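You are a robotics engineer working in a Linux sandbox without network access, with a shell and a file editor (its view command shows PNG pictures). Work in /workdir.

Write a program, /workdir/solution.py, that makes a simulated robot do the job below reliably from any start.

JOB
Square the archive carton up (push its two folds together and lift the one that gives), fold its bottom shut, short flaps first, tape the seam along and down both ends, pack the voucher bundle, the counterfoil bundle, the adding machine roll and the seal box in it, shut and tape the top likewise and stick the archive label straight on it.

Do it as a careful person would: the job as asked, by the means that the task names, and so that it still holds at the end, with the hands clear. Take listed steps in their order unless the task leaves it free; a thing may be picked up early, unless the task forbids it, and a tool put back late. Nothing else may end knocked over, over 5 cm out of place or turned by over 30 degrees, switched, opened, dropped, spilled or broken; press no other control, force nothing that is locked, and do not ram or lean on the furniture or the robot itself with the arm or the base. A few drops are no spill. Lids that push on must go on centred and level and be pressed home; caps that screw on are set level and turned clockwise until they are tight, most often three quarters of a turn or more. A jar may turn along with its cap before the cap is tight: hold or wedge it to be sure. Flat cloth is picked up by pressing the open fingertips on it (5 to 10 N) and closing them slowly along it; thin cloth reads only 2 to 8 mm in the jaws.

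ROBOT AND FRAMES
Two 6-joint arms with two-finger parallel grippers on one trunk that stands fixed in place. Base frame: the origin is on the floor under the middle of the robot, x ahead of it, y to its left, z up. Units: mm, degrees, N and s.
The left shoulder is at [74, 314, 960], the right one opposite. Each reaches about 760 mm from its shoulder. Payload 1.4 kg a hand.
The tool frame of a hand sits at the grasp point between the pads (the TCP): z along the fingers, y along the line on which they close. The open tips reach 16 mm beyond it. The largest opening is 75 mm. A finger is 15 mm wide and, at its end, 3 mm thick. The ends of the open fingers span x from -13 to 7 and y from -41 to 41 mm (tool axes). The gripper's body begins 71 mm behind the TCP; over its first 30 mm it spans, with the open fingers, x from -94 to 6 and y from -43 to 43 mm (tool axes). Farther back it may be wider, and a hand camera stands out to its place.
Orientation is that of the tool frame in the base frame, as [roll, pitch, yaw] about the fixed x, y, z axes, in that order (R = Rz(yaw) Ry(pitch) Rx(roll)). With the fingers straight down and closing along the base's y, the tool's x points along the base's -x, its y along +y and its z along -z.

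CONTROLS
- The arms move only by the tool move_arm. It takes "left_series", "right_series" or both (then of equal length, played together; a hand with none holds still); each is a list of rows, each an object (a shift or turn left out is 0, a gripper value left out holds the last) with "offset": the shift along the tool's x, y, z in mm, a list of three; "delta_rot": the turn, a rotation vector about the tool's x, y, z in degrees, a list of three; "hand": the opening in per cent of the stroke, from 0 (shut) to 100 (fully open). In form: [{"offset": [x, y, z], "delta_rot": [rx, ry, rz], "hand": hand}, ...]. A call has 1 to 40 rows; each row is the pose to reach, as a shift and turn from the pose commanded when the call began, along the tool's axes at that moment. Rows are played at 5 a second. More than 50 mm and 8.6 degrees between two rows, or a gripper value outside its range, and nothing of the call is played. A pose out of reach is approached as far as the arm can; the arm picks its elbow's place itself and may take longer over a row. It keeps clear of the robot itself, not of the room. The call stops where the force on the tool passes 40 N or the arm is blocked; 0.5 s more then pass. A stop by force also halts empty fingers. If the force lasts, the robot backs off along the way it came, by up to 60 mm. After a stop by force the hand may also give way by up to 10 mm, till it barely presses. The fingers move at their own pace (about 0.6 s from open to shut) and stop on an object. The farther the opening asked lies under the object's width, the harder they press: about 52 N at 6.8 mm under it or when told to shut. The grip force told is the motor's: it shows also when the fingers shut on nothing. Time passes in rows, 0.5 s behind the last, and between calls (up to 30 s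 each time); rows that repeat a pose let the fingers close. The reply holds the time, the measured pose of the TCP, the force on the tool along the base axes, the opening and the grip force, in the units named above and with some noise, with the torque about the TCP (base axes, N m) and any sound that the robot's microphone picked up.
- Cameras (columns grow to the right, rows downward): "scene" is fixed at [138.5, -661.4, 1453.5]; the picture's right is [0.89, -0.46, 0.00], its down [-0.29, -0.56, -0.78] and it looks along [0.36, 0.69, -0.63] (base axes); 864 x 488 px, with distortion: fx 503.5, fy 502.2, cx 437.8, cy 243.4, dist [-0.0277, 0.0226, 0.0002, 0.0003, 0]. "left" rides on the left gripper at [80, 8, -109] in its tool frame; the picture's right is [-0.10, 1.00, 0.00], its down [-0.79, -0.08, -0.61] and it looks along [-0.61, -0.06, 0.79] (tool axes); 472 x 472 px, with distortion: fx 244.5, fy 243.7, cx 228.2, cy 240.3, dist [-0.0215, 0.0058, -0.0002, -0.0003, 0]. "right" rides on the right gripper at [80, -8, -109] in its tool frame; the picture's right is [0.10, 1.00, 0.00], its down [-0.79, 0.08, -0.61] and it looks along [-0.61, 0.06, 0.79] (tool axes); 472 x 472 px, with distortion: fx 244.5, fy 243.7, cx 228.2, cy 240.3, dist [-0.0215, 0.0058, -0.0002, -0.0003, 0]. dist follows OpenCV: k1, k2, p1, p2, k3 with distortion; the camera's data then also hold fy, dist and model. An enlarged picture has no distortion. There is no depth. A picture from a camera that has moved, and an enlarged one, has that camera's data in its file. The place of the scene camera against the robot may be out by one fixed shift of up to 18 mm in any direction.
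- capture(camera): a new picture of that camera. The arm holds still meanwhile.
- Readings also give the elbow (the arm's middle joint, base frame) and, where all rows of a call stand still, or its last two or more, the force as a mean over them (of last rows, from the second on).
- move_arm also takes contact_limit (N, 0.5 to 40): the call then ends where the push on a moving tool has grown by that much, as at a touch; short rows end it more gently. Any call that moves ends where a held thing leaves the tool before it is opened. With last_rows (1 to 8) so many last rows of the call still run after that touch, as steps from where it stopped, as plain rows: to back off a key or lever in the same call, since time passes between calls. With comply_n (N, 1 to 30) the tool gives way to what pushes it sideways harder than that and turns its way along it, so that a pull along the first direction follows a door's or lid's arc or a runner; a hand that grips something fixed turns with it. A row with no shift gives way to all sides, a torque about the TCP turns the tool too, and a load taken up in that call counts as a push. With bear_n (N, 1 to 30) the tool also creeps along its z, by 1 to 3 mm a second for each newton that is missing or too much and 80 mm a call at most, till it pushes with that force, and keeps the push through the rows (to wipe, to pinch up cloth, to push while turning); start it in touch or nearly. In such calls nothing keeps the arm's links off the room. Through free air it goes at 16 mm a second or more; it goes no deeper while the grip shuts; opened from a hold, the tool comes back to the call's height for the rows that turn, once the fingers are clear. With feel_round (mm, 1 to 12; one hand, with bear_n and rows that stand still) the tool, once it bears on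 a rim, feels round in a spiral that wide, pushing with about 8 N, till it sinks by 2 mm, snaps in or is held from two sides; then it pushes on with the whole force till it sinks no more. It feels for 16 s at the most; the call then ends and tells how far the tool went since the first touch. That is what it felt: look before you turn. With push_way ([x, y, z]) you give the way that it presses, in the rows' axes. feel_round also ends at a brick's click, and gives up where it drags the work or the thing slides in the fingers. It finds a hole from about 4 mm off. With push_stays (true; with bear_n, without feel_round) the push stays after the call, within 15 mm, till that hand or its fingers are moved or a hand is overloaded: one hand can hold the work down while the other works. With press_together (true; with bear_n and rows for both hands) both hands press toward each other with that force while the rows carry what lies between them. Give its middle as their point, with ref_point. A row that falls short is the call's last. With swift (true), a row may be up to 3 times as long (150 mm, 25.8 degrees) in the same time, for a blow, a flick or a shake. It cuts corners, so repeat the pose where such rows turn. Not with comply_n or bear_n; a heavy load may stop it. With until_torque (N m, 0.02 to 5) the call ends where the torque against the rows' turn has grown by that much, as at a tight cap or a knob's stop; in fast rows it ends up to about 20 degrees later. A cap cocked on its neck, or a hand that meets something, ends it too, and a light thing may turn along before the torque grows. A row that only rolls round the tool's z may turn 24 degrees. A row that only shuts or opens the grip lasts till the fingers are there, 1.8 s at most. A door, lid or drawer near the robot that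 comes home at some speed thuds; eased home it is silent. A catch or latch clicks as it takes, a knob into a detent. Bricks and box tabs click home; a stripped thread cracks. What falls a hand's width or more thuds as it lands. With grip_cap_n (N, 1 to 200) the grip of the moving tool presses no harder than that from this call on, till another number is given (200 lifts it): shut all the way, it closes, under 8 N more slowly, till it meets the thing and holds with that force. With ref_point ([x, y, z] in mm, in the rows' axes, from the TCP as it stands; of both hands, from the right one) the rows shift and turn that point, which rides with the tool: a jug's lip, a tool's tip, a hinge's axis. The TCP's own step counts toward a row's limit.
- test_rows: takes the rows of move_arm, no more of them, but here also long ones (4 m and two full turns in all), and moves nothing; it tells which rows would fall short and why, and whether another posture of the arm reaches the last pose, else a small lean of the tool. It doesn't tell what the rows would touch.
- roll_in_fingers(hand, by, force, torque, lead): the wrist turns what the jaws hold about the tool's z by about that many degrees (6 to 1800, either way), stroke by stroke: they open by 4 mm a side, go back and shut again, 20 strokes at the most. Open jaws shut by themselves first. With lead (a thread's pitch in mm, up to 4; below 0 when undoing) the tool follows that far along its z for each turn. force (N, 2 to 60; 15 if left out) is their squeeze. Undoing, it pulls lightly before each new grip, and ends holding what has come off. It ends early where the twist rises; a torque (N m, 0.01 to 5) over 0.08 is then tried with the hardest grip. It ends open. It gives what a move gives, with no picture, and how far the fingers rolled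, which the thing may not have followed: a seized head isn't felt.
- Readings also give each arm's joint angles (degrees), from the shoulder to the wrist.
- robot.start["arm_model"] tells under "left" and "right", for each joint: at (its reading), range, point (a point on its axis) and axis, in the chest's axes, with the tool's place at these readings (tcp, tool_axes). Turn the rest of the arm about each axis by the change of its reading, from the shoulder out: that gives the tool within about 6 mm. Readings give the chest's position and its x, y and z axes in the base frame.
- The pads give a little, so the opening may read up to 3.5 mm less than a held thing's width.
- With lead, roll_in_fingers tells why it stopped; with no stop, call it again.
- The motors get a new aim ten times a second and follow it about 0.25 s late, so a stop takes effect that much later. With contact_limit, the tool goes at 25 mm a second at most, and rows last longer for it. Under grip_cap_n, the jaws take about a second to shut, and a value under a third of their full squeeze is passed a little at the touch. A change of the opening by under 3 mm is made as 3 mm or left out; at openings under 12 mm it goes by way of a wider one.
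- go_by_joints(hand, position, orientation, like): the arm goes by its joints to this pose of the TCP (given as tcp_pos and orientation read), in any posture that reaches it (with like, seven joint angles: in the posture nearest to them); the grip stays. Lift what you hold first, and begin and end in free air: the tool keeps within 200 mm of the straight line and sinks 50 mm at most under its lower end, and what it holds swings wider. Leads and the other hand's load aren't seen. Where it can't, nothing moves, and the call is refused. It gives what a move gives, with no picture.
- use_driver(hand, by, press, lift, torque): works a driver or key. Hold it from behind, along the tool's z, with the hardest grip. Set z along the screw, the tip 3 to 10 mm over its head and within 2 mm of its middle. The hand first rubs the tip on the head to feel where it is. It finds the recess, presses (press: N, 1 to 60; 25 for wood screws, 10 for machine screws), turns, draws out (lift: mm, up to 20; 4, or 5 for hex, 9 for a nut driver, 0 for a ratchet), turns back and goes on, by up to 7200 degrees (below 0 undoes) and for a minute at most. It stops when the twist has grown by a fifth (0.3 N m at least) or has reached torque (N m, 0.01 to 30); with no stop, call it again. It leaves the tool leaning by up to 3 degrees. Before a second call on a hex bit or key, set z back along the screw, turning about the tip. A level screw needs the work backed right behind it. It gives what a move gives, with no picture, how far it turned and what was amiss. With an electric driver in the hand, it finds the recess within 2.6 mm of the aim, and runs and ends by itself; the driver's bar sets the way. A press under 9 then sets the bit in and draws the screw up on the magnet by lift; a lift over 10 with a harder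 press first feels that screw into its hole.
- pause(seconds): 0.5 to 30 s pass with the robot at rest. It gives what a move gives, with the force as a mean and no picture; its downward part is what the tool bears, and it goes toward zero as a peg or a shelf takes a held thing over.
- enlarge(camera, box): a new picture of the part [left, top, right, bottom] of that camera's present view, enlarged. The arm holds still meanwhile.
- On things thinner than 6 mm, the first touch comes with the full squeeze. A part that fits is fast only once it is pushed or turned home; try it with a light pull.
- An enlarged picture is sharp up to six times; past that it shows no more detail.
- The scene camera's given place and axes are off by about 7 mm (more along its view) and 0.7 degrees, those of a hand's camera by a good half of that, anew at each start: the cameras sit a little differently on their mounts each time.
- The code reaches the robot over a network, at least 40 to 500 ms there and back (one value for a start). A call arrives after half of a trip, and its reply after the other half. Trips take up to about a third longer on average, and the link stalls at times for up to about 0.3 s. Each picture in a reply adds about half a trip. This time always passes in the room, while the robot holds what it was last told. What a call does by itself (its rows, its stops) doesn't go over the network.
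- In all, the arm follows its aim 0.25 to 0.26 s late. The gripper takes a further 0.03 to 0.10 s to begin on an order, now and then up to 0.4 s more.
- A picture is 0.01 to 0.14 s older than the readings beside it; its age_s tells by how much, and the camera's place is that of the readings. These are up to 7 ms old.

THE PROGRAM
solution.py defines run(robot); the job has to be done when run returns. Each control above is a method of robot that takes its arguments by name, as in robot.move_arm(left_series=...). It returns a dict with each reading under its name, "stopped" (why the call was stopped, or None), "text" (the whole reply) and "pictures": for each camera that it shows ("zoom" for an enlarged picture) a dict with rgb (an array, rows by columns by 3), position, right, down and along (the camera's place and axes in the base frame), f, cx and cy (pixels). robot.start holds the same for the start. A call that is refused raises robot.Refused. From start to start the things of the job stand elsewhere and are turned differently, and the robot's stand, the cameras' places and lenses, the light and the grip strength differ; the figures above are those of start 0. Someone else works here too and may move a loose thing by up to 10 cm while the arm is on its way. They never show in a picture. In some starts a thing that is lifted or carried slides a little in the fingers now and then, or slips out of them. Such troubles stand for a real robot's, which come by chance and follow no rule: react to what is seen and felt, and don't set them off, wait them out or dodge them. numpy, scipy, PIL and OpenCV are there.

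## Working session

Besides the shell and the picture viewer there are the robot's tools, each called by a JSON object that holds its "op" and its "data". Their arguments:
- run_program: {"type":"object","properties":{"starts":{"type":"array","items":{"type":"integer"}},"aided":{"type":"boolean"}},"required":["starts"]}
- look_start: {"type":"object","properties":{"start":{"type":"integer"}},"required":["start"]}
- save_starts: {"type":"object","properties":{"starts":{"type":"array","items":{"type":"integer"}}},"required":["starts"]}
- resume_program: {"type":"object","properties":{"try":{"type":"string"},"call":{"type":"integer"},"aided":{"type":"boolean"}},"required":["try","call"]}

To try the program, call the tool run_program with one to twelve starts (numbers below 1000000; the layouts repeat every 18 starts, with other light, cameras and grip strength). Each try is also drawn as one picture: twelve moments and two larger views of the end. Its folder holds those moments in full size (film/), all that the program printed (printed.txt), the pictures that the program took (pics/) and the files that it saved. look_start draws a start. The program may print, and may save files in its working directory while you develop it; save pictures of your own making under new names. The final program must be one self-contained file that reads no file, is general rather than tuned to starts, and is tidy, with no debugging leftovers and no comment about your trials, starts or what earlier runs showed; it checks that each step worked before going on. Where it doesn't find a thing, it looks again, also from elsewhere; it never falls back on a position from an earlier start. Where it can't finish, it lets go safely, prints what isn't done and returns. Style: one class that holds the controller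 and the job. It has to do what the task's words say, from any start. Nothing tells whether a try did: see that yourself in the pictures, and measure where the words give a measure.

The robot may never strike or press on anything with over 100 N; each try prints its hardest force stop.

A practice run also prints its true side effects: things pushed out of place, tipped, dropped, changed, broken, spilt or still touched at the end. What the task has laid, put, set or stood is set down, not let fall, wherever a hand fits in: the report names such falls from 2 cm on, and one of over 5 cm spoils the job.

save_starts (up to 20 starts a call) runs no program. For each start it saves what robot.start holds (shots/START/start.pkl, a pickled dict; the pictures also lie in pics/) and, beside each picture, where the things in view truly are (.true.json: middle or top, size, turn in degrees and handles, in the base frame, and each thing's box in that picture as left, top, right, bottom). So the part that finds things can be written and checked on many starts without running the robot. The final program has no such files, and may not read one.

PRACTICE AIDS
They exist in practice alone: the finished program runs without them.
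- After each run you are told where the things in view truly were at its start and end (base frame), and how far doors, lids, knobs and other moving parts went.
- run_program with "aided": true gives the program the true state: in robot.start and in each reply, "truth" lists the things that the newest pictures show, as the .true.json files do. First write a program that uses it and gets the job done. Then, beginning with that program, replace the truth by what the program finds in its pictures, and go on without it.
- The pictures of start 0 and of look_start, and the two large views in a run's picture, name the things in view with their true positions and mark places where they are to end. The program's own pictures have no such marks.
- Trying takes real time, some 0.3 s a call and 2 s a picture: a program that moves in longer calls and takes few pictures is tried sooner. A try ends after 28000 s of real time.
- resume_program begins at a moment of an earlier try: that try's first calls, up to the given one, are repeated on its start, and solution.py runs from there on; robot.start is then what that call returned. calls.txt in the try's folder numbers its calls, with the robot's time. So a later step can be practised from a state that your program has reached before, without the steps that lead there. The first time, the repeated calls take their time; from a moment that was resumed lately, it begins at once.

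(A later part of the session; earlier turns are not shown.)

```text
truly, at the start (base frame, mm): archive carton middle [530.0, 140.0, 752.0], turned -90.0 degrees; voucher bundle middle [443.0, 370.0, 776.0], turned -90.0 degrees; archive carton inside top [490.0, 140.0, 828.0], turned -90.0 degrees; counterfoil bundle middle [641.0, 370.0, 774.0], turned -90.0 degrees; adding machine roll middle [542.0, 414.0, 781.0], turned -90.0 degrees; seal box middle [542.0, 326.0, 777.0], turned -90.0 degrees; archive label middle [463.0, -250.0, 837.0], turned -90.0 degrees; archive carton back bottom flap middle [446.0, -10.0, 761.0], turned to 0.0 degrees (shut 90.0, open 0.0); archive carton right bottom flap middle [450.0, -45.0, 754.0], turned to -0.0 degrees (shut 90.0, open 0.0); archive carton front bottom flap middle [446.0, 140.0, 752.0], turned to 0.0 degrees (shut 90.0, open 0.0); archive carton back wall middle [530.0, -10.0, 761.0], turned to 178.0 degrees (shut 90.0, open 0.0); archive carton left bottom flap middle [450.0, 175.0, 758.0], turned to 0.0 degrees (shut 90.0, open 0.0); label feeder middle [489.0, -250.0, 799.0], turned -90.0 degrees; archive carton left wall middle [530.0, 175.0, 758.0], turned to 2.0 degrees (shut 90.0, open 0.0); archive carton back top flap middle [614.0, -10.0, 761.0], turned to 0.0 degrees (shut 90.0, open 0.0); stationery drawer middle [514.0, 100.0, 637.0], slid to 0.0 (shut 0.0, open 270.0)
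truly, at the end (base frame, mm): archive carton middle [568.0, -13.0, 797.0], turned -91.0 degrees; archive label middle [525.0, -10.0, 846.0], turned 0.0 degrees; label feeder middle [490.0, -250.0, 799.0], turned -90.0 degrees; goods board middle [545.0, 370.0, 764.0], turned -90.0 degrees; tape board middle [545.0, -320.0, 764.0], turned -90.0 degrees; red tape gun middle [607.0, -316.0, 791.0], turned -88.0 degrees; archive carton right wall middle [489.0, -125.0, 797.0], turned to 89.0 degrees (shut 90.0, open 0.0); archive carton right top flap middle [489.0, -87.0, 839.0], turned to 89.9 degrees (shut 90.0, open 0.0); archive carton left wall middle [492.0, 99.0, 797.0], turned to 89.0 degrees (shut 90.0, open 0.0); archive carton left top flap middle [492.0, 61.0, 839.0], turned to 89.9 degrees (shut 90.0, open 0.0); archive carton back top flap middle [452.0, -14.0, 843.0], turned to 90.2 degrees (shut 90.0, open 0.0); archive carton left bottom flap middle [492.0, 61.0, 755.0], turned to 89.7 degrees (shut 90.0, open 0.0); archive carton back wall middle [414.0, -13.0, 797.0], turned to 91.0 degrees (shut 90.0, open 0.0); archive carton front top flap middle [529.0, -12.0, 843.0], turned to 90.2 degrees (shut 90.0, open 0.0); stationery drawer middle [514.0, 100.0, 637.0], slid to 0.0 (shut 0.0, open 270.0)
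truly, parts that move: archive carton back bottom flap turns from 90 (shut) to 0 (open) degrees: 0 at the start, -6.2 to 90.4 on the way, 90 at the end; archive carton right bottom flap turns from 90 (shut) to 0 (open) degrees: -0 at the start, -0 to 162.1 on the way, 89.7 at the end; archive carton front bottom flap turns from 90 (shut) to 0 (open) degrees: 0 at the start, 0 to 90.4 on the way, 90 at the end; archive carton back wall turns from 90 (shut) to 0 (open) degrees: 178 at the start, 45 to 178 on the way, 91 at the end; archive carton left bottom flap turns from 90 (shut) to 0 (open) degrees: 0 at the start, 0 to 163.2 on the way, 89.7 at the end; archive carton left wall turns from 90 (shut) to 0 (open) degrees: 2 at the start, 2 to 135 on the way, 89 at the end; archive carton back top flap turns from 90 (shut) to 0 (open) degrees: 0 at the start, -1.9 to 90.3 on the way, 90.2 at the end; stationery drawer slides from 0 (shut) to 270 (open) mm: 0 at the start, 0 to 0 on the way, 0 at the end

start 203: the program ran to its end; ended at 829 s after 477 calls; force stops 0; side effects: none; picture: runs/106_start203/film.png
truly, at the start (base frame, mm): archive carton middle [445.0, -49.0, 752.0], turned -86.0 degrees; voucher bundle middle [656.0, 263.0, 776.0], turned 100.0 degrees; archive carton inside top [405.0, -51.0, 828.0], turned -86.0 degrees; counterfoil bundle middle [460.0, 230.0, 774.0], turned 100.0 degrees; adding machine roll middle [565.0, 203.0, 781.0], turned 100.0 degrees; seal box middle [551.0, 290.0, 777.0], turned 100.0 degrees; archive label middle [402.0, -422.0, 837.0], turned -88.0 degrees; archive carton back bottom flap middle [372.0, -204.0, 761.0], turned to 0.0 degrees (shut 90.0, open 0.0); archive carton front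 bottom flap middle [361.0, -55.0, 752.0], turned to 0.0 degrees (shut 90.0, open 0.0); archive carton left bottom flap middle [362.0, -19.0, 758.0], turned to 0.0 degrees (shut 90.0, open 0.0); archive carton back wall middle [455.0, -198.0, 761.0], turned to 178.0 degrees (shut 90.0, open 0.0); archive carton left wall middle [442.0, -14.0, 758.0], turned to 2.0 degrees (shut 90.0, open 0.0); archive carton back top flap middle [539.0, -192.0, 761.0], turned to 0.0 degrees (shut 90.0, open 0.0); archive carton front top flap middle [528.0, -43.0, 752.0], turned to 0.0 degrees (shut 90.0, open 0.0); archive carton left top flap middle [522.0, -8.0, 758.0], turned to 0.0 degrees (shut 90.0, open 0.0); label feeder middle [428.0, -421.0, 799.0], turned -88.0 degrees
truly, at the end (base frame, mm): archive carton middle [522.0, -31.0, 797.0], turned -91.0 degrees; archive label middle [481.0, -31.0, 846.0], turned -1.0 degrees; label feeder middle [429.0, -421.0, 799.0], turned -88.0 degrees; tape board middle [486.0, -489.0, 764.0], turned -88.0 degrees; archive carton right wall middle [444.0, -145.0, 797.0], turned to 87.5 degrees (shut 90.0, open 0.0); red tape gun middle [548.0, -491.0, 791.0], turned -89.0 degrees; archive carton right top flap middle [443.0, -107.0, 839.0], turned to 89.9 degrees (shut 90.0, open 0.0); goods board middle [555.0, 246.0, 764.0], turned 100.0 degrees; archive carton left wall middle [447.0, 78.0, 797.0], turned to 87.5 degrees (shut 90.0, open 0.0); archive carton back top flap middle [407.0, -36.0, 843.0], turned to 90.2 degrees (shut 90.0, open 0.0); archive carton left top flap middle [448.0, 40.0, 839.0], turned to 89.8 degrees (shut 90.0, open 0.0); archive carton back wall middle [369.0, -36.0, 797.0], turned to 92.5 degrees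 (shut 90.0, open 0.0); archive carton front top flap middle [484.0, -31.0, 843.0], turned to 90.1 degrees (shut 90.0, open 0.0)
truly, parts that move: archive carton back bottom flap turns from 90 (shut) to 0 (open) degrees: 0 at the start, -6.5 to 90.3 on the way, 90 at the end; archive carton front bottom flap turns from 90 (shut) to 0 (open) degrees: 0 at the start, 0 to 90.4 on the way, 90 at the end; archive carton left bottom flap turns from 90 (shut) to 0 (open) degrees: 0 at the start, 0 to 163.1 on the way, 89.7 at the end; archive carton back wall turns from 90 (shut) to 0 (open) degrees: 178 at the start, 45 to 178 on the way, 92.5 at the end; archive carton left wall turns from 90 (shut) to 0 (open) degrees: 2 at the start, 2 to 135 on the way, 87.5 at the end; archive carton back top flap turns from 90 (shut) to 0 (open) degrees: 0 at the start, 0 to 90.3 on the way, 90.2 at the end; archive carton front top flap turns from 90 (shut) to 0 (open) degrees: 0 at the start, -6.6 to 90.1 on the way, 90.1 at the end; archive carton left top flap turns from 90 (shut) to 0 (open) degrees: 0 at the start, 0 to 106.2 on the way, 89.8 at the end

start 204: the program ran to its end; ended at 900 s after 470 calls; force stops 1, the hardest at 40 N; side effects: none; picture: runs/106_start204/film.png
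truly, at the start (base frame, mm): archive carton middle [480.0, 90.0, 752.0], turned -90.0 degrees; voucher bundle middle [393.0, 320.0, 776.0], turned -90.0 degrees; archive carton inside top [440.0, 90.0, 828.0], turned -90.0 degrees; counterfoil bundle middle [591.0, 320.0, 774.0], turned -90.0 degrees; adding machine roll middle [492.0, 364.0, 781.0], turned -90.0 degrees; seal box middle [492.0, 276.0, 777.0], turned -90.0 degrees; archive label middle [413.0, -300.0, 837.0], turned -90.0 degrees; archive carton back bottom flap middle [396.0, -60.0, 761.0], turned to 0.0 degrees (shut 90.0, open 0.0); archive carton front bottom flap middle [396.0, 90.0, 752.0], turned to 0.0 degrees (shut 90.0, open 0.0); archive carton left bottom flap middle [400.0, 125.0, 758.0], turned to 0.0 degrees (shut 90.0, open 0.0); archive carton back wall middle [480.0, -60.0, 761.0], turned to 178.0 degrees (shut 90.0, open 0.0); archive carton left wall middle [480.0, 125.0, 758.0], turned to 2.0 degrees (shut 90.0, open 0.0); goods board middle [495.0, 320.0, 764.0], turned -90.0 degrees; label feeder middle [439.0, -300.0, 799.0], turned -90.0 degrees; archive carton back top flap middle [564.0, -60.0, 761.0], turned to 0.0 degrees (shut 90.0, open 0.0); archive carton front top flap middle [564.0, 90.0, 752.0], turned to 0.0 degrees (shut 90.0, open 0.0)
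truly, at the end (base frame, mm): archive carton middle [516.0, -26.0, 797.0], turned -91.0 degrees; archive label middle [473.0, -27.0, 845.0], turned 0.0 degrees; label feeder middle [439.0, -300.0, 799.0], turned -90.0 degrees; tape board middle [495.0, -370.0, 764.0], turned -90.0 degrees; goods board middle [495.0, 320.0, 764.0], turned -90.0 degrees; red tape gun middle [563.0, -367.0, 791.0], turned -89.0 degrees; archive carton right wall middle [438.0, -141.0, 797.0], turned to 87.4 degrees (shut 90.0, open 0.0); archive carton right top flap middle [437.0, -103.0, 839.0], turned to 89.9 degrees (shut 90.0, open 0.0); archive carton left wall middle [440.0, 83.0, 797.0], turned to 87.4 degrees (shut 90.0, open 0.0); archive carton left top flap middle [441.0, 45.0, 839.0], turned to 89.9 degrees (shut 90.0, open 0.0); archive carton back top flap middle [401.0, -32.0, 843.0], turned to 90.2 degrees (shut 90.0, open 0.0); archive carton back wall middle [362.0, -31.0, 797.0], turned to 92.6 degrees (shut 90.0, open 0.0); archive carton front top flap middle [478.0, -26.0, 843.0], turned to 90.2 degrees (shut 90.0, open 0.0); archive carton front bottom flap middle [478.0, -26.0, 752.0], turned to 90.0 degrees (shut 90.0, open 0.0)
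truly, parts that move: archive carton back bottom flap turns from 90 (shut) to 0 (open) degrees: 0 at the start, -7.4 to 90.4 on the way, 90 at the end; archive carton front bottom flap turns from 90 (shut) to 0 (open) degrees: 0 at the start, 0 to 90.4 on the way, 90 at the end; archive carton left bottom flap turns from 90 (shut) to 0 (open) degrees: 0 at the start, 0 to 161.5 on the way, 89.7 at the end; archive carton back wall turns from 90 (shut) to 0 (open) degrees: 178 at the start, 45 to 178 on the way, 92.6 at the end; archive carton left wall turns from 90 (shut) to 0 (open) degrees: 2 at the start, 2 to 135 on the way, 87.4 at the end; archive carton back top flap turns from 90 (shut) to 0 (open) degrees: 0 at the start, 0 to 90.3 on the way, 90.2 at the end; archive carton front top flap turns from 90 (shut) to 0 (open) degrees: 0 at the start, -7.1 to 90.3 on the way, 90.2 at the end; archive carton left top flap turns from 90 (shut) to 0 (open) degrees: 0 at the start, -0.3 to 100.9 on the way, 89.9 at the end
Trouble: stopped in row 6 (right hand): the force on the tool passed its limit at 40 N (the readings are from after the stop); the commanded pose is now the measured one

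start 205: the program ran to its end; ended at 869 s after 495 calls; force stops 0; side effects: none; picture: runs/106_start205/film.png
truly, at the start (base frame, mm): archive carton middle [431.0, 0.0, 752.0], turned -85.0 degrees; voucher bundle middle [438.0, 308.0, 776.0], turned -100.0 degrees; archive carton inside top [392.0, -4.0, 828.0], turned -85.0 degrees; counterfoil bundle middle [633.0, 274.0, 774.0], turned -100.0 degrees; adding machine roll middle [544.0, 335.0, 781.0], turned -100.0 degrees; seal box middle [528.0, 248.0, 777.0], turned -100.0 degrees; archive label middle [405.0, -364.0, 837.0], turned -88.0 degrees; archive carton front bottom flap middle [348.0, -8.0, 752.0], turned to 0.0 degrees (shut 90.0, open 0.0); archive carton back bottom flap middle [362.0, -157.0, 761.0], turned to 0.0 degrees (shut 90.0, open 0.0); archive carton left bottom flap middle [348.0, 27.0, 758.0], turned to 0.0 degrees (shut 90.0, open 0.0); archive carton right bottom flap middle [369.0, -192.0, 754.0], turned to -0.0 degrees (shut 90.0, open 0.0); archive carton back wall middle [445.0, -150.0, 761.0], turned to 178.0 degrees (shut 90.0, open 0.0); archive carton left wall middle [428.0, 35.0, 758.0], turned to 2.0 degrees (shut 90.0, open 0.0); goods board middle [539.0, 291.0, 764.0], turned -100.0 degrees; archive carton front top flap middle [515.0, 8.0, 752.0], turned to 0.0 degrees (shut 90.0, open 0.0); archive carton left top flap middle [507.0, 42.0, 758.0], turned to 0.0 degrees (shut 90.0, open 0.0)
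truly, at the end (base frame, mm): archive carton middle [536.0, -30.0, 797.0], turned -90.0 degrees; archive label middle [490.0, -27.0, 845.0], turned 1.0 degrees; label feeder middle [431.0, -363.0, 799.0], turned -88.0 degrees; tape board middle [489.0, -432.0, 764.0], turned -88.0 degrees; red tape gun middle [552.0, -437.0, 791.0], turned -89.0 degrees; goods board middle [539.0, 291.0, 764.0], turned -100.0 degrees; archive carton right wall middle [459.0, -145.0, 797.0], turned to 87.4 degrees (shut 90.0, open 0.0); archive carton right top flap middle [458.0, -107.0, 839.0], turned to 89.9 degrees (shut 90.0, open 0.0); archive carton right bottom flap middle [458.0, -107.0, 755.0], turned to 89.7 degrees (shut 90.0, open 0.0); archive carton left wall middle [459.0, 79.0, 797.0], turned to 87.4 degrees (shut 90.0, open 0.0); archive carton back top flap middle [421.0, -36.0, 843.0], turned to 90.2 degrees (shut 90.0, open 0.0); archive carton left top flap middle [461.0, 41.0, 839.0], turned to 89.9 degrees (shut 90.0, open 0.0); archive carton back wall middle [383.0, -36.0, 797.0], turned to 92.6 degrees (shut 90.0, open 0.0); archive carton front top flap middle [498.0, -30.0, 843.0], turned to 90.2 degrees (shut 90.0, open 0.0)
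truly, parts that move: archive carton front bottom flap turns from 90 (shut) to 0 (open) degrees: 0 at the start, 0 to 90.4 on the way, 90 at the end; archive carton back bottom flap turns from 90 (shut) to 0 (open) degrees: 0 at the start, -7 to 90.4 on the way, 90 at the end; archive carton left bottom flap turns from 90 (shut) to 0 (open) degrees: 0 at the start, 0 to 163.1 on the way, 89.7 at the end; archive carton right bottom flap turns from 90 (shut) to 0 (open) degrees: -0 at the start, -0 to 161.9 on the way, 89.7 at the end; archive carton back wall turns from 90 (shut) to 0 (open) degrees: 178 at the start, 45 to 178 on the way, 92.6 at the end; archive carton left wall turns from 90 (shut) to 0 (open) degrees: 2 at the start, 2 to 135 on the way, 87.4 at the end; archive carton front top flap turns from 90 (shut) to 0 (open) degrees: 0 at the start, -6.3 to 90.3 on the way, 90.2 at the end; archive carton left top flap turns from 90 (shut) to 0 (open) degrees: 0 at the start, -1.5 to 102.6 on the way, 89.9 at the end
Trouble: stopped in row 4 (left hand): the held thing left the tool; the commanded pose is now the measured one
Trouble: stopped in row 6 (left hand): the held thing left the tool; the commanded pose is now the measured one

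start 206: the program ran to its end; ended at 894 s after 490 calls; force stops 0; side effects: none; picture: runs/106_start206/film.png
truly, at the start (base frame, mm): archive carton middle [485.0, -51.0, 752.0], turned -92.0 degrees; voucher bundle middle [398.0, 175.0, 776.0], turned -91.0 degrees; archive carton inside top [445.0, -50.0, 828.0], turned -92.0 degrees; counterfoil bundle middle [596.0, 170.0, 774.0], turned -91.0 degrees; adding machine roll middle [498.0, 216.0, 781.0], turned -91.0 degrees; seal box middle [496.0, 128.0, 777.0], turned -91.0 degrees; archive label middle [398.0, -497.0, 837.0], turned -87.0 degrees; archive carton back bottom flap middle [396.0, -199.0, 761.0], turned to 0.0 degrees (shut 90.0, open 0.0); archive carton front bottom flap middle [401.0, -49.0, 752.0], turned to 0.0 degrees (shut 90.0, open 0.0); archive carton right bottom flap middle [399.0, -234.0, 754.0], turned to -0.0 degrees (shut 90.0, open 0.0); archive carton left bottom flap middle [406.0, -14.0, 758.0], turned to 0.0 degrees (shut 90.0, open 0.0); archive carton back wall middle [480.0, -201.0, 761.0], turned to 178.0 degrees (shut 90.0, open 0.0); archive carton right wall middle [479.0, -237.0, 754.0], turned to 2.0 degrees (shut 90.0, open 0.0); archive carton left wall middle [486.0, -16.0, 758.0], turned to 2.0 degrees (shut 90.0, open 0.0); archive carton back top flap middle [564.0, -204.0, 761.0], turned to 0.0 degrees (shut 90.0, open 0.0); archive carton front top flap middle [568.0, -54.0, 752.0], turned to 0.0 degrees (shut 90.0, open 0.0)
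truly, at the end (base frame, mm): archive carton middle [521.0, -56.0, 797.0], turned -91.0 degrees; archive label middle [480.0, -60.0, 846.0], turned -1.0 degrees; label feeder middle [424.0, -495.0, 799.0], turned -86.0 degrees; archive carton right wall middle [441.0, -169.0, 797.0], turned to 87.4 degrees (shut 90.0, open 0.0); archive carton right top flap middle [441.0, -131.0, 839.0], turned to 90.0 degrees (shut 90.0, open 0.0); tape board middle [484.0, -562.0, 764.0], turned -87.0 degrees; goods board middle [500.0, 172.0, 764.0], turned -91.0 degrees; archive carton right bottom flap middle [441.0, -131.0, 755.0], turned to 89.7 degrees (shut 90.0, open 0.0); red tape gun middle [544.0, -565.0, 791.0], turned -88.0 degrees; archive carton back top flap middle [405.0, -60.0, 843.0], turned to 90.1 degrees (shut 90.0, open 0.0); archive carton back wall middle [367.0, -59.0, 797.0], turned to 92.6 degrees (shut 90.0, open 0.0); archive carton front top flap middle [483.0, -55.0, 843.0], turned to 90.0 degrees (shut 90.0, open 0.0); archive carton left wall middle [447.0, 55.0, 797.0], turned to 87.4 degrees (shut 90.0, open 0.0); archive carton back bottom flap middle [405.0, -60.0, 752.0], turned to 90.0 degrees (shut 90.0, open 0.0); archive carton left top flap middle [447.0, 16.0, 839.0], turned to 89.8 degrees (shut 90.0, open 0.0); stationery drawer middle [464.0, -100.0, 637.0], slid to 0.0 (shut 0.0, open 270.0)
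truly, parts that move: archive carton back bottom flap turns from 90 (shut) to 0 (open) degrees: 0 at the start, -6.6 to 90.3 on the way, 90 at the end; archive carton front bottom flap turns from 90 (shut) to 0 (open) degrees: 0 at the start, -2.1 to 90.4 on the way, 90 at the end; archive carton right bottom flap turns from 90 (shut) to 0 (open) degrees: -0 at the start, -0 to 160.2 on the way, 89.7 at the end; archive carton left bottom flap turns from 90 (shut) to 0 (open) degrees: 0 at the start, 0 to 162.7 on the way, 89.7 at the end; archive carton back wall turns from 90 (shut) to 0 (open) degrees: 178 at the start, 45 to 178 on the way, 92.6 at the end; archive carton right wall turns from 90 (shut) to 0 (open) degrees: 2 at the start, 2 to 135 on the way, 87.4 at the end; archive carton left wall turns from 90 (shut) to 0 (open) degrees: 2 at the start, 2 to 135 on the way, 87.4 at the end; archive carton back top flap turns from 90 (shut) to 0 (open) degrees: 0 at the start, -0.8 to 90.3 on the way, 90.1 at the end
Trouble: stopped in row 5 (right hand): the held thing left the tool; the commanded pose is now the measured one

start 207: the program ran to its end; ended at 871 s after 486 calls; force stops 0; side effects: none; picture: runs/106_start207/film.png
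truly, at the start (base frame, mm): archive carton middle [482.0, 27.0, 752.0], turned -82.0 degrees; voucher bundle middle [595.0, 279.0, 776.0], turned 76.0 degrees; archive carton inside top [443.0, 21.0, 828.0], turned -82.0 degrees; counterfoil bundle middle [404.0, 328.0, 774.0], turned 76.0 degrees; adding machine roll middle [489.0, 261.0, 781.0], turned 76.0 degrees; seal box middle [510.0, 346.0, 777.0], turned 76.0 degrees; archive label middle [413.0, -350.0, 837.0], turned -90.0 degrees; archive carton front bottom flap middle [399.0, 14.0, 752.0], turned to 0.0 degrees (shut 90.0, open 0.0); archive carton back bottom flap middle [421.0, -134.0, 761.0], turned to 0.0 degrees (shut 90.0, open 0.0); archive carton left bottom flap middle [398.0, 50.0, 758.0], turned to 0.0 degrees (shut 90.0, open 0.0); archive carton left wall middle [477.0, 61.0, 758.0], turned to 2.0 degrees (shut 90.0, open 0.0); archive carton back wall middle [504.0, -122.0, 761.0], turned to 178.0 degrees (shut 90.0, open 0.0); archive carton left top flap middle [556.0, 73.0, 758.0], turned to 0.0 degrees (shut 90.0, open 0.0); archive carton front top flap middle [565.0, 39.0, 752.0], turned to 0.0 degrees (shut 90.0, open 0.0); label feeder middle [439.0, -350.0, 799.0], turned -90.0 degrees; archive carton back top flap middle [587.0, -110.0, 761.0], turned to 0.0 degrees (shut 90.0, open 0.0)
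truly, at the end (base frame, mm): archive carton middle [523.0, -33.0, 797.0], turned -93.0 degrees; archive label middle [480.0, -33.0, 845.0], turned -3.0 degrees; label feeder middle [439.0, -350.0, 799.0], turned -90.0 degrees; goods board middle [497.0, 304.0, 764.0], turned 76.0 degrees; tape board middle [495.0, -420.0, 764.0], turned -90.0 degrees; red tape gun middle [562.0, -424.0, 791.0], turned -91.0 degrees; archive carton right wall middle [441.0, -144.0, 797.0], turned to 87.4 degrees (shut 90.0, open 0.0); archive carton right top flap middle [441.0, -106.0, 839.0], turned to 90.7 degrees (shut 90.0, open 0.0); archive carton left wall middle [451.0, 79.0, 797.0], turned to 87.4 degrees (shut 90.0, open 0.0); archive carton back top flap middle [407.0, -34.0, 843.0], turned to 90.2 degrees (shut 90.0, open 0.0); archive carton left top flap middle [451.0, 41.0, 839.0], turned to 89.9 degrees (shut 90.0, open 0.0); archive carton back wall middle [369.0, -32.0, 797.0], turned to 92.6 degrees (shut 90.0, open 0.0); archive carton front top flap middle [485.0, -31.0, 843.0], turned to 90.3 degrees (shut 90.0, open 0.0)
truly, parts that move: archive carton front bottom flap turns from 90 (shut) to 0 (open) degrees: 0 at the start, 0 to 90.3 on the way, 90 at the end; archive carton back bottom flap turns from 90 (shut) to 0 (open) degrees: 0 at the start, -7.3 to 90.3 on the way, 90 at the end; archive carton left bottom flap turns from 90 (shut) to 0 (open) degrees: 0 at the start, 0 to 159.8 on the way, 89.7 at the end; archive carton left wall turns from 90 (shut) to 0 (open) degrees: 2 at the start, 2 to 135 on the way, 87.4 at the end; archive carton back wall turns from 90 (shut) to 0 (open) degrees: 178 at the start, 45 to 178 on the way, 92.6 at the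 end; archive carton left top flap turns from 90 (shut) to 0 (open) degrees: 0 at the start, -0.5 to 102.8 on the way, 89.9 at the end; archive carton front top flap turns from 90 (shut) to 0 (open) degrees: 0 at the start, -6.8 to 90.3 on the way, 90.3 at the end; archive carton back top flap turns from 90 (shut) to 0 (open) degrees: 0 at the start, -0.2 to 90.3 on the way, 90.2 at the end
Trouble: stopped in row 5 (right hand): the held thing left the tool; the commanded pose is now the measured one
```

```bash
cd /workdir; ls runs | tail -15; cmp solution.py dev/job.py && echo same; wc solution.py; ls runs/106_start197; cat dev/sheet.py; cat dev/top.py | head -40
```

```text
103_start179
104_start179
105_start179
106_start196
106_start197
106_start198
106_start199
106_start200
106_start201
106_start202
106_start203
106_start204
106_start205
106_start206
106_start207
same
 1648 10711 88724 solution.py
calls.txt
film
film.png
pics
printed.txt
solution.py
import sys,glob,os
from PIL import Image, ImageDraw
def sheet(files,out,cols=4,w=400):
    ims=[Image.open(f).convert('RGB') for f in files]
    ims=[im.resize((w,int(im.height*w/im.width)),Image.LANCZOS) for im in ims]
    rows=[ims[i:i+cols] for i in range(0,len(ims),cols)]
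    H=sum(max(i.height for i in r) for r in rows); W=Image.new('RGB',(cols*w,H)); y=0;k=0
    for r in rows:
        for j,im in enumerate(r):
            d=ImageDraw.Draw(im); t=os.path.basename(files[k])[:-4]; d.rectangle([0,0,6*len(t)+4,12],fill='black'); d.text((2,0),t,fill='yellow'); W.paste(im,(j*w,y)); k+=1
        y+=max(i.height for i in r)
    W.save(out)
if __name__=='__main__':
    cols,w=int(sys.argv[1]),int(sys.argv[2]); sheet(sys.argv[3:],'/workdir/sheet.png',cols,w)
"""top.py RUN:CALL ... : the carton's lid rectified from the views of that find"""
import sys,pickle; sys.path.insert(0,'/workdir/dev')
from job import *
from PIL import Image
rows=[]
for a in sys.argv[1:]:
    r,n=a.split(':'); n=int(n)
    shots=pickle.load(open(f'/workdir/runs/{r}/shots.pkl','rb')); f=[x for x in pickle.load(open(f'/workdir/runs/{r}/finds.pkl','rb')) if x[0]==n][-1]
    p=f[4][2]; ims=[]
    for s in shots:
        if s.n in f[1]:
            ims.append(rectify(s,s.rgb,p@frame(z=LID)@pose(facing((0,0,-1),(0,1,0)),(-100,-150,0)),(300,200),.6))
    while len(ims)<3: ims.append(ims[0]*0)
    rows.append(np.hstack(ims[:3]))
Image.fromarray(np.vstack(rows)).save('/workdir/sheet.png')
```

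```bash
cd /workdir; for s in 197 204 199 205 206 207; do echo "== $s"; cat runs/106_start$s/printed.txt | head -20; grep -n -i -E "force|slip|left the|thud|rip" runs/106_start$s/calls.txt | head -20; done
```

```text
== 197
Trouble: stopped in row 6 (right hand): the force on the tool passed its limit at 40 N (the readings are from after the stop); the commanded pose is now the measured one
== 204
Trouble: stopped in row 6 (right hand): the force on the tool passed its limit at 40 N (the readings are from after the stop); the commanded pose is now the measured one
== 199
Trouble: stopped in row 4 (left hand): the held thing left the tool; the commanded pose is now the measured one
== 205
Trouble: stopped in row 4 (left hand): the held thing left the tool; the commanded pose is now the measured one
Trouble: stopped in row 6 (left hand): the held thing left the tool; the commanded pose is now the measured one
== 206
Trouble: stopped in row 5 (right hand): the held thing left the tool; the commanded pose is now the measured one
== 207
Trouble: stopped in row 5 (right hand): the held thing left the tool; the commanded pose is now the measured one
```

```bash
cd /workdir; head -c 1500 runs/106_start197/calls.txt; echo; wc -l runs/106_start*/calls.txt; ls runs/106_start197/film; ls runs/106_start197/pics | wc -l; ls runs/106_start197/pics | head -20
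```

```text
1 3.8 s move_arm
2 4.7 s go_by_joints
3 5.5 s go_by_joints
4 5.6 s capture
5 5.8 s capture
6 11.5 s move_arm
7 11.6 s capture
8 11.9 s capture
9 13.9 s move_arm
10 14.0 s capture
11 14.2 s capture
12 22.9 s move_arm
13 23.0 s capture
14 23.2 s capture
15 23.4 s enlarge
16 23.6 s enlarge
17 28.8 s move_arm
18 28.9 s capture
19 29.0 s capture
20 33.9 s move_arm
21 34.0 s capture
22 34.2 s capture
23 34.4 s enlarge
24 34.6 s enlarge
25 37.0 s move_arm
26 37.1 s capture
27 37.2 s capture
28 41.3 s move_arm
29 41.4 s capture
30 41.8 s capture
31 74.4 s move_arm
32 74.6 s capture
33 74.7 s capture
34 74.9 s enlarge
35 79.6 s move_arm
36 81.1 s move_arm
37 82.3 s move_arm
38 84.5 s move_arm
39 85.8 s move_arm
40 87.0 s move_arm
41 88.3 s move_arm
42 89.5 s move_arm
43 91.8 s move_arm
44 91.9 s capture
45 92.0 s capture
46 92.2 s enlarge
47 97.1 s move_arm
48 99.2 s move_arm
49 100.4 s move_arm
50 102.3 s move_arm
51 103.6 s move_arm
52 105.8 s move_arm
53 107.2 s move_arm
54 108.7 s move_arm
55 110.1 s move_arm
56 111.4 s move_arm
57 112.9 s move_arm
58 115.9 s move_arm
59 117.9 s move_arm
60 119.1 s move_arm
61 120.1 s move_arm
62 122.3 s move_arm
63 123.6 s move_arm
64 124.8 s move_arm
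65 126.6 s move_arm
66 133.2 s pause
67 136.0 s move_arm
68 138.8 s move_arm
69 138.9 s capture
70 139.1 s capture
71 139.2 s enlarge
72 145.7 s move_arm
73 148.4 s move_arm
74 149.4 s move_arm
75 153.9 s move_arm
76 158.1 s move_arm
77 159.1 s move_arm
78 161.3 s move_arm
79 164.6 s move_arm
80 164
   454 runs/106_start196/calls.txt
   476 runs/106_start197/calls.txt
   473 runs/106_start198/calls.txt
   473 runs/106_start199/calls.txt
   461 runs/106_start200/calls.txt
   460 runs/106_start201/calls.txt
   478 runs/106_start202/calls.txt
   477 runs/106_start203/calls.txt
   470 runs/106_start204/calls.txt
   495 runs/106_start205/calls.txt
   490 runs/106_start206/calls.txt
   486 runs/106_start207/calls.txt
  5693 total
00_0s.png
01_29s.png
02_80s.png
03_116s.png
04_154s.png
05_195s.png
06_250s.png
07_312s.png
08_395s.png
09_549s.png
10_677s.png
11_812s.png
232
000_left.json
000_left.png
000_right.json
000_right.png
000_scene.json
000_scene.png
005_left.json
005_left.png
006_right.json
006_right.png
009_left.json
009_left.png
010_right.json
010_right.png
012_left.json
012_left.png
013_right.json
013_right.png
016_left.json
016_left.png
```

```bash
cd /workdir; sed -n 1,420p solution.py
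```

```text
"""Erect, pack, tape and label the archive carton with two soft arms.

Units are mm, degrees and N. A pose is a 4 x 4 matrix in the base frame. The carton's frame
is level and lies at its middle, with y along its length.
"""
import itertools
from collections import namedtuple
from contextlib import suppress
from types import SimpleNamespace

import cv2
import numpy as np
from scipy.ndimage import map_coordinates
from scipy.spatial.distance import cdist
from scipy.spatial.transform import Rotation

HANDS = ('left', 'right')
SIDE = {'left': 1, 'right': -1}
OTHER = {'left': 'right', 'right': 'left'}
SHUT = dict.fromkeys(HANDS, 0)
FREE = dict.fromkeys(HANDS, (0, 0, 0))
TIP = (0, 0, 14)

# Arm: degrees per N m that the servos give and that the links bend unseen by the readings; the gears' play.
GIVE = np.degrees(1 / np.array([80, 80, 80, 12, 10.5, 10]))
FLEX = np.array([0, .055, .05, .3, .5, 0])
PLAY = np.array([0, 0, 0, .18, .14, 0])
# The arm is unsteady with its elbow straighter than this.
LEAST_ELBOW = 32
POSTURES = ([0, 40, 90, 0, 90, 0], [0, 40, 90, 0, 90, 90], [0, 40, 90, 0, 90, -90],
            [0, 60, 60, -40, 30, 0], [0, 60, 60, -40, 150, 0])
PARKED = np.array([-15., 10, 100, 65, 90, 0])
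# Postures from which either arm sees the desk.
SURVEY = ([41, -14, 87, 79, 117, 90], [-42, 39, 85, 84, 28, 90], [-53, 19, 109, 81, 27, 58],
          [64, -18, 131, 76, 154, -42], [-7, 9, 148, -65, 55, -53], [-54, -23, 104, 68, 26, -90],
          [-20, 20, 103, 79, 35, -111], [5, 20, 95, 62, 90, 0])
# Balls (x, y, z, radius) that fill a finger and the gripper's body, in the tool frame.
FINGER = np.array([[2, 0, 11, 4], [0, 0, -2, 7], [-2, 0, -18, 9], [-20, 0, -16, 7], [-4, 0, -38, 11],
                   [-26, 0, -38, 11], [-46, 0, -38, 9], [-70, 0, -54, 11]], float)
PALM = np.array([[x, y, -77, 17] for x in (-77, -43, -9) for y in (-28, 0, 28)]
                + [[-44, 0, z, 30] for z in (-110, -140, -170)] + [[-44, y, -108, 12] for y in (-38, 38)]
                + [[84, 0, -116, 20], [55, 0, -116, 10], [30, 0, -118, 10], [5, 0, -120, 10]], float)
# What a hand holds, in the tool frame: balls that fill it, its weight and where that acts, and its working point.
# It was taken at the pose rest.
Load = namedtuple('Load', 'name balls weight middle contact rest')
NO_LOAD = Load(None, np.zeros((0, 4)), 0, (0, 0, 0), (0, 0, 12), None)

DESK, BOARD = 750, 762
# Heights of the carton's middle: lying, standing on its open flaps, and standing on its shut bottom.
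LYING, ON_FLAPS, UPRIGHT = DESK + 77, DESK + 121.3, DESK + 47.3
LID = 47.3
# An end of the carton: how far its (short, long) flaps are folded.
OPEN, HALF_FOLDED, FOLDED, TAPED = (0, 0), (90, 0), (90, 50), (90, 90)
# Colours as parts of the leaflet's white.
WHITE, TAN, TAPE, RED = (1.15, 1.19, 1.24), (.86, .74, .57), (.86, .6, .26), (.9, .31, .28)
GOODS = {'voucher bundle': ((112, 50, 28), (1.08, .78, .45)), 'counterfoil bundle': ((96, 44, 24), (.72, .86, 1.02)),
         'adding machine roll': ((53, 53, 38), WHITE), 'seal box': ((70, 40, 30), (.48, .77, .55))}
# Where the hand sets them down in the carton (x, y, height over its floor), and how it leans there.
BERTHS = dict(zip(GOODS, ((33, -4, 0, 10), (-25, -4, 0, -6), (31, 2, 28, 8), (-25, -3, 24, -5))))


def vec(*values):
    return np.array(values, float)


def unit(v):
    v = np.asarray(v, float)
    return v / np.linalg.norm(v, axis=-1, keepdims=True)


def cross(a, b):
    return vec(a[1] * b[2] - a[2] * b[1], a[2] * b[0] - a[0] * b[2], a[0] * b[1] - a[1] * b[0])


def sin(degrees):
    return np.sin(np.radians(degrees))


def cos(degrees):
    return np.cos(np.radians(degrees))


def rot(x=0., y=0., z=0.):
    """The rotation matrix of a rotation vector."""
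    return cv2.Rodrigues(np.radians(vec(x, y, z)))[0]


def rotvec(matrix):
    v = vec(matrix[2, 1] - matrix[1, 2], matrix[0, 2] - matrix[2, 0], matrix[1, 0] - matrix[0, 1]) / 2
    sine, cosine = np.linalg.norm(v), (np.trace(matrix) - 1) / 2
    if cosine < -.99:
        return Rotation.from_matrix(matrix).as_rotvec(degrees=True)
    return np.degrees(v * (np.arctan2(sine, cosine) / sine if sine > 1e-12 else 1))


def pose(rotation, position=(0, 0, 0), point=None):
    """The pose with this rotation whose own point (else its origin) lies at position."""
    result = np.eye(4)
    result[:3, :3], result[:3, 3] = rotation, position
    if point is not None:
        result[:3, 3] -= rotation @ vec(*point)
    return result


def frame(x=0., y=0., z=0., yaw=0.):
    return pose(rot(z=yaw), (x, y, z))


def nudge(six):
    return pose(rot(*six[:3]), six[3:6])


def inverse(p):
    return pose(p[:3, :3].T, -p[:3, 3] @ p[:3, :3])


def apply(p, points):
    return np.asarray(points, float) @ p[:3, :3].T + p[:3, 3]


def yaw_of(p):
    return np.degrees(np.arctan2(p[1, 0], p[0, 0]))


def shifted(p, x=0., y=0., z=0.):
    return frame(x, y, z) @ p


def backed(p, distance):
    """A tool pose drawn back along its fingers."""
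    return p @ frame(z=-distance)


def turned(p, vector):
    """A pose turned about its own origin by a rotation vector in base axes."""
    return pose(rot(*vector) @ p[:3, :3], p[:3, 3])


def blend(a, b, t):
    turn = rot(*rotvec(a[:3, :3].T @ b[:3, :3]) * t)
    return pose(a[:3, :3] @ turn, a[:3, 3] * (1 - t) + b[:3, 3] * t)


def apart(a, b):
    """The distance and the angle between two poses."""
    return vec(np.linalg.norm(a[:3, 3] - b[:3, 3]), np.linalg.norm(rotvec(a[:3, :3].T @ b[:3, :3])))


def facing(z, x):
    """The rotation with this z axis whose x axis is as near to x as can be."""
    z, x = unit(z), vec(*x)
    x = unit(x - z * (x @ z))
    return np.c_[x, cross(z, x), z]


def leaning(heading, lean, roll=0.):
    """Fingers that point down and, by the angle lean, toward heading; unrolled, the camera is below."""
    return rot(z=heading) @ rot(y=-lean) @ np.diag([-1., 1, -1]) @ rot(z=roll)


def both(function):
    return {hand: function(hand) for hand in HANDS}


def project(shot, points):
    """The pixels at which a picture shows points."""
    local = (np.asarray(points, float) - shot.pose[:3, 3]) @ shot.pose[:3, :3]
    depth = np.maximum(local[..., 2], 1e-3)
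    x, y = np.clip(local[..., 0] / depth, -3, 3), np.clip(local[..., 1] / depth, -3, 3)
    k1, k2, p1, p2 = shot.dist[:4]
    r = x * x + y * y
    gain = 1 + k1 * r + k2 * r * r
    return np.stack([shot.lens[0, 2] + shot.lens[0, 0] * (x * gain + 2 * p1 * x * y + p2 * (r + 2 * x * x)),
                     shot.lens[1, 2] + shot.lens[1, 1] * (y * gain + p1 * (r + 2 * y * y) + 2 * p2 * x * y)], -1)


def rectify(shot, image, plane, size, step):
    """An image of a picture as it looks on the xy plane of a pose, at step mm a pixel."""
    u, v = np.meshgrid(np.arange(0, size[0], step), np.arange(0, size[1], step))
    pixels = project(shot, apply(plane, np.stack([u, v, 0 * u], -1))).astype(np.float32)
    return cv2.remap(image, pixels[..., 0], pixels[..., 1], cv2.INTER_LINEAR)


def least_squares(errors, x, prior, sigma, scale, rounds):
    """Robust Gauss-Newton fit of errors(x), drawn toward a prior; also the errors that are left."""
    x, sigma = np.array(x, float), np.asarray(sigma, float)
    for _ in range(rounds):
        error = errors(x)
        slope = np.array([(errors(x + step) - error) / 1e-3 for step in 1e-3 * np.eye(len(x))])
        weighted = slope / (1 + (error / scale) ** 2)
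        x -= np.linalg.solve(weighted @ slope.T + np.diag(sigma ** -2.), weighted @ error + (x - prior) / sigma ** 2)
    return x, errors(x)


def slab(x, y, z):
    """A level rectangle over these ranges of x and y."""
    return vec((x[0], y[0], z), (x[1], y[0], z), (x[1], y[1], z), (x[0], y[1], z))


def upright(x, half_width, low, high):
    """An upright rectangle that faces along x."""
    return vec((x, -half_width, low), (x, half_width, low), (x, half_width, high), (x, -half_width, high))


def disc(x, y, z, radius, step=22.5):
    angles = np.arange(0, 360, step)
    return np.c_[x + radius * cos(angles), y + radius * sin(angles), 0 * angles + z]


def prism(top, height, colour):
    """The faces of a solid, each with its colour; only the top's is known."""
    bottom = top - (0, 0, height)
    return [(top, colour)] + [(vec(top[i - 1], top[i], bottom[i], bottom[i - 1]), None) for i in range(len(top))]


def good_shape(size, colour):
    x, y, z = size
    return prism(disc(0, 0, z, x / 2) if x == y else slab((-x / 2, x / 2), (-y / 2, y / 2), z), z, colour)


def tube_shape(top=OPEN, bottom=OPEN):
    """The carton about its middle, with its (short, long) flaps folded by so many degrees at either end."""
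    faces = []
    for yaw, half_width, out, hinge, kind in ((0, 113, 78, 45, 1), (90, 78, 113, 42, 0),
                                              (180, 113, 78, 45, 1), (270, 78, 113, 42, 0)):
        high, low = (LID if end == TAPED else hinge + 76 * (end[kind] == 0) for end in (top, bottom))
        parts = [(upright(out, half_width, -low, high), TAN)]
        for up, end in ((1, top), (-1, bottom)):
            angle, edge = end[kind], vec(0, half_width - 4, 0)
            root = vec(out - 1.5 * sin(angle), 0, up * (hinge + 2 * sin(angle)))
            tip = root + 76 * vec(-sin(angle), 0, up * cos(angle))
            if end != TAPED:
                parts += [(vec(root - edge, root + edge, tip + edge, tip - edge), TAN)] * (angle > 0)
            elif kind:
                parts += [(slab((24, out), (-113, 113), up * LID), TAN)]
            else:
                parts += [(upright(out, 24, -up * 10, up * LID), TAPE)]
                parts += [(slab((-out, out), (-24, 24), up * LID), TAPE)] * (yaw == 90)
        faces += [(part @ rot(z=yaw).T, colour) for part, colour in parts]
    return faces


def placed(shape, p):
    return [(apply(p, face), colour) for face, colour in shape]


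def corners(shape):
    return np.vstack([face for face, _ in shape])


def lying(shape):
    """A shape laid down with its top toward the robot."""
    return placed(shape, pose(rot(y=-90)))


# The leaflet leans back, about here, behind the place of work.
LEAFLET = pose(facing((-cos(31), 0, sin(31)), (0, -1, 0)), (735, -80, 883))
LEAFLET_SHAPE = [(slab((-210, 210), (-151, 151), 0), (1, 1, 1))]
FLAT_SHAPE = [(slab(x, y, z), TAN) for x, y, z in (
    ((-45, 45), (-260, -40), 12), ((-121, -45), (-258, -42), 12), ((45, 121), (-258, -42), 12),
    ((-42, 42), (-40, 110), 9), ((-118, -42), (-38, 108), 9), ((42, 118), (-38, 108), 9),
    ((-121, 121), (-108, 108), 2), ((-118, 118), (-258, -112), 3))]
LABEL_SHAPE = [(slab((-57, 57), (-38, 38), 0), WHITE)]
# The leaflet shows the label on one of the long flaps.
LABEL_SEAT = frame(37, 0, LID)
GUN_HUB = vec(-105.5, 58.5, 24)
GUN_SHAPE = [(disc(*GUN_HUB, 36.5), RED), (disc(*GUN_HUB - (0, 0, .5), 54), None),
             *prism(slab((-291, -170), (21, 41), 14), 30, RED)]
GUN_BALLS = vec((0, 0, -12, 16), (0, 0, 12, 16), (-12, 24, 0, 14), (-105, 57, 0, 54), (-240, 32, 0, 22),
                (-280, 32, 0, 25), (-50, 20, 0, 26))
GUN_TILTS = [pose(rot(*unit((-1, 1, 0)) * angle), (9, 9, -29), (9, 9, -29)) for angle in (0, 12, 18, 24, 30, 36)]
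GUN_GRASP = pose(facing((0, 0, -1), (1, 0, 0)), (-193, 32, 4))
FINGER_EDGES = np.vstack([np.linspace(vec(*a) * (1, side, 1), vec(*b) * (1, side, 1), 40) for side in (1, -1)
                          for a, b in (((7, 3, 15), (7, 20, -60)), ((-2, 3, 14), (-57, 12, -40)))])


def samples(shape, eye, spacing):
    """Points that the eye sees on the shape's edges, with their directions, and on its faces, with their colours."""
    edges, spots = [], []
    for face, colour in shape:
        for a, b in zip(face, np.roll(face, 1, axis=0)):
            count = max(1, round(np.linalg.norm(b - a) / spacing))
            edges += [[*a + (b - a) * (i + .5) / count, *unit(b - a)] for i in range(count)]
        if colour is not None:
            spots += [[*face.mean(0) + part * (corner - face.mean(0)), *colour]
                      for corner in face[::len(face) // 4] for part in (.45, .8)]
    points = np.array(edges + spots)
    seen, sights = np.ones(len(points), bool), points[:, :3] - eye
    for face, _ in shape:
        normal = unit(cross(face[1] - face[0], face[2] - face[1]))
        depth = (face[0] - eye) @ normal / (sights @ normal + 1e-9)
        inward = unit(np.cross(normal, np.roll(face, -1, axis=0) - face))
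        inside = ((eye + sights * depth[:, None]) @ inward.T - (face * inward).sum(1)).min(1) > 0
        seen &= ~(inside & ((1 - depth) * abs(sights @ normal) > 1.8))
    return points[:len(edges)][seen[:len(edges)]], points[len(edges):][seen[len(edges):]]
class CartonJob:
    """The controller of both arms, their eyes and the job. A step that goes wrong raises RuntimeError."""

    def __init__(self, robot):
        self.robot = robot
        self.arms = both(lambda hand: self.read_model(robot.start, hand))
        self.scene = SimpleNamespace(mount=np.eye(4), shot=None)
        self.obstacles, self.white = {}, {}
        self.places, self.shapes, self.latest, self.heard = {}, {}, [], ''
        self.note(robot.start)
        for hand in HANDS:
            self.adopt(hand)
        self.scene.shot = self.read_picture('scene', robot.start['pictures']['scene'])

    # ------------------------------------------------------------------ the arms' model

    @staticmethod
    def read_model(start, hand):
        model, joints, chest = start['arm_model'][hand], [0, 1, 3, 4, 5, 6], vec(*start['chest position'])
        u, _, vt = np.linalg.svd(np.array(model['tool_axes']).T)
        limits = np.array(model['range'], float)[joints].T
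        limits[0, 2] = LEAST_ELBOW
        return SimpleNamespace(
            zero=np.array(model['at'])[joints], limits=limits,
            points=np.array(model['point'])[joints] + chest, axes=unit(np.array(model['axis'])[joints]),
            tool=pose(u @ vt, model['tcp'] + chest), offsets=np.zeros(6), base=np.zeros(3), flex=1.,
            mount=np.eye(4), load=NO_LOAD)

    def links(self, hand, q):
        """How each link has moved from the model's posture."""
        arm, link, links = self.arms[hand], np.eye(4), []
        for axis, point, angle in zip(arm.axes, arm.points, q - arm.zero):
            link = link @ pose(rot(*axis * angle), point, point)
            links.append(link)
        return links

    def read_pose(self, hand, q):
        """The tool's pose as the robot reads it at these joint angles."""
        return self.links(hand, q)[-1] @ self.arms[hand].tool

    def sag(self, hand, q):
        """The angles by which the links bend under their own weight."""
        arm, links = self.arms[hand], self.links(hand, q)
        centres = np.vstack([(arm.points[1:4] + arm.points[2:5]) / 2, arm.points[5],
                             arm.points[5] + 50 * arm.tool[:3, 2]])
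        torque, moment, mass = np.zeros(6), np.zeros(3), 0
        for i, link_mass in ((5, .7), (4, .4), (3, .45), (2, 1.), (1, 1.5)):
            moment, mass = moment + link_mass * apply(links[i], centres[i - 1]), mass + link_mass
            lever = (moment - mass * apply(links[i], arm.points[i])) / 1000
            torque[i] = cross(lever, (0, 0, -9.81)) @ (links[i][:3, :3] @ arm.axes[i])
        return FLEX * torque + PLAY * np.tanh(torque / .1)

    def bend(self, hand, q):
        return self.arms[hand].offsets + self.arms[hand].flex * self.sag(hand, q)

    def true_pose(self, hand, q):
        return shifted(self.read_pose(hand, q + self.bend(hand, q)), *self.arms[hand].base)

    def jacobian(self, hand, q, point=(0, 0, 0)):
        """The tool's pose, and how a point of it shifts (m) and turns for a radian of each joint."""
        arm, links = self.arms[hand], self.links(hand, q)
        tool = links[-1] @ arm.tool
        place, columns = apply(tool, point), []
        for link, axis, on_axis in zip(links, arm.axes, arm.points):
            axis = link[:3, :3] @ axis
            columns.append([*cross(axis, place - apply(link, on_axis)) / 1000, *axis])
        return tool, np.array(columns).T

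    def inverse_kinematics(self, hand, target, q, rounds=30):
        """The joint angles near q for a true pose, and by how much they miss it; the turn yields before the place."""
        arm = self.arms[hand]
        low, high = arm.limits + vec([3], [-3])
        q = np.clip(q, low, high)
        for i in range(rounds):
            if i < 2 or i % 3 == 0:
                bend = self.bend(hand, q)
            tool, slope = self.jacobian(hand, q + bend)
            slope *= vec(1000, 1000, 1000, 35, 35, 35)[:, None]
            shift, turn = target[:3, 3] - arm.base - tool[:3, 3], rotvec(target[:3, :3] @ tool[:3, :3].T)
            error, step = np.r_[shift, 35 * np.radians(turn)], np.zeros(6)
            for _ in range(2):
                slope[:, (q <= low) & (step < 0) | (q >= high) & (step > 0)] = 0
                damping = 20 + 30 * np.linalg.norm(error)
                step = np.degrees(np.linalg.solve(slope.T @ slope + damping * np.eye(6), slope.T @ error))
            if abs(step).max() < .01:
                break
            q = np.clip(q + step * min(1, 25 / abs(step).max()), low, high)
        return q, vec(np.linalg.norm(shift), np.linalg.norm(turn))

    def posture(self, hand, target):
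        """The best joint angles for a pose, and by how much they miss it."""
        arm = self.arms[hand]
        reach = target[:3, 3] - arm.points[0]
        heading = vec(-SIDE[hand] * np.degrees(np.arctan2(reach[1], reach[0])), 0, 0, 0, 0, 0)
        found = []
        for seed in (arm.goal_q, *(heading + p for p in POSTURES)):
            found.append(self.inverse_kinematics(hand, target, seed))
            if found[-1][1].sum() < 1:
                break
        return min(found, key=lambda item: item[1].sum())

    def strain(self, hand, way, room=6, opening=None, others=None):
        """How badly the hand would follow these poses: 0 if it reaches all of them with room to spare."""
        q, worst = self.posture(hand, way[0])[0], 0
        for target in way:
            q, miss = self.inverse_kinematics(hand, target, q)
            worst = max(worst, miss.sum() + max(0, room - self.clearance(self.balls(hand, q, opening), others)))
        return worst

    @staticmethod
    def best(options, cost, enough=1.):
        """The first option whose cost is small enough, else the one that costs least."""
        tried = []
        for option in options:
            tried.append((cost(option), len(tried), option))
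            if tried[-1][0] <= enough:
                break
        return min(tried)[2]

    def balls(self, hand, q, opening=None):
        """Balls that fill the arm and what it holds; those of the two fingers come first."""
        arm = self.arms[hand]
        links = self.links(hand, q + arm.offsets)
        opening = arm.opening if opening is None else opening
        spread = np.outer(opening / 2 + .6 * FINGER[:, 3], (0, 1, 0, 0))
```

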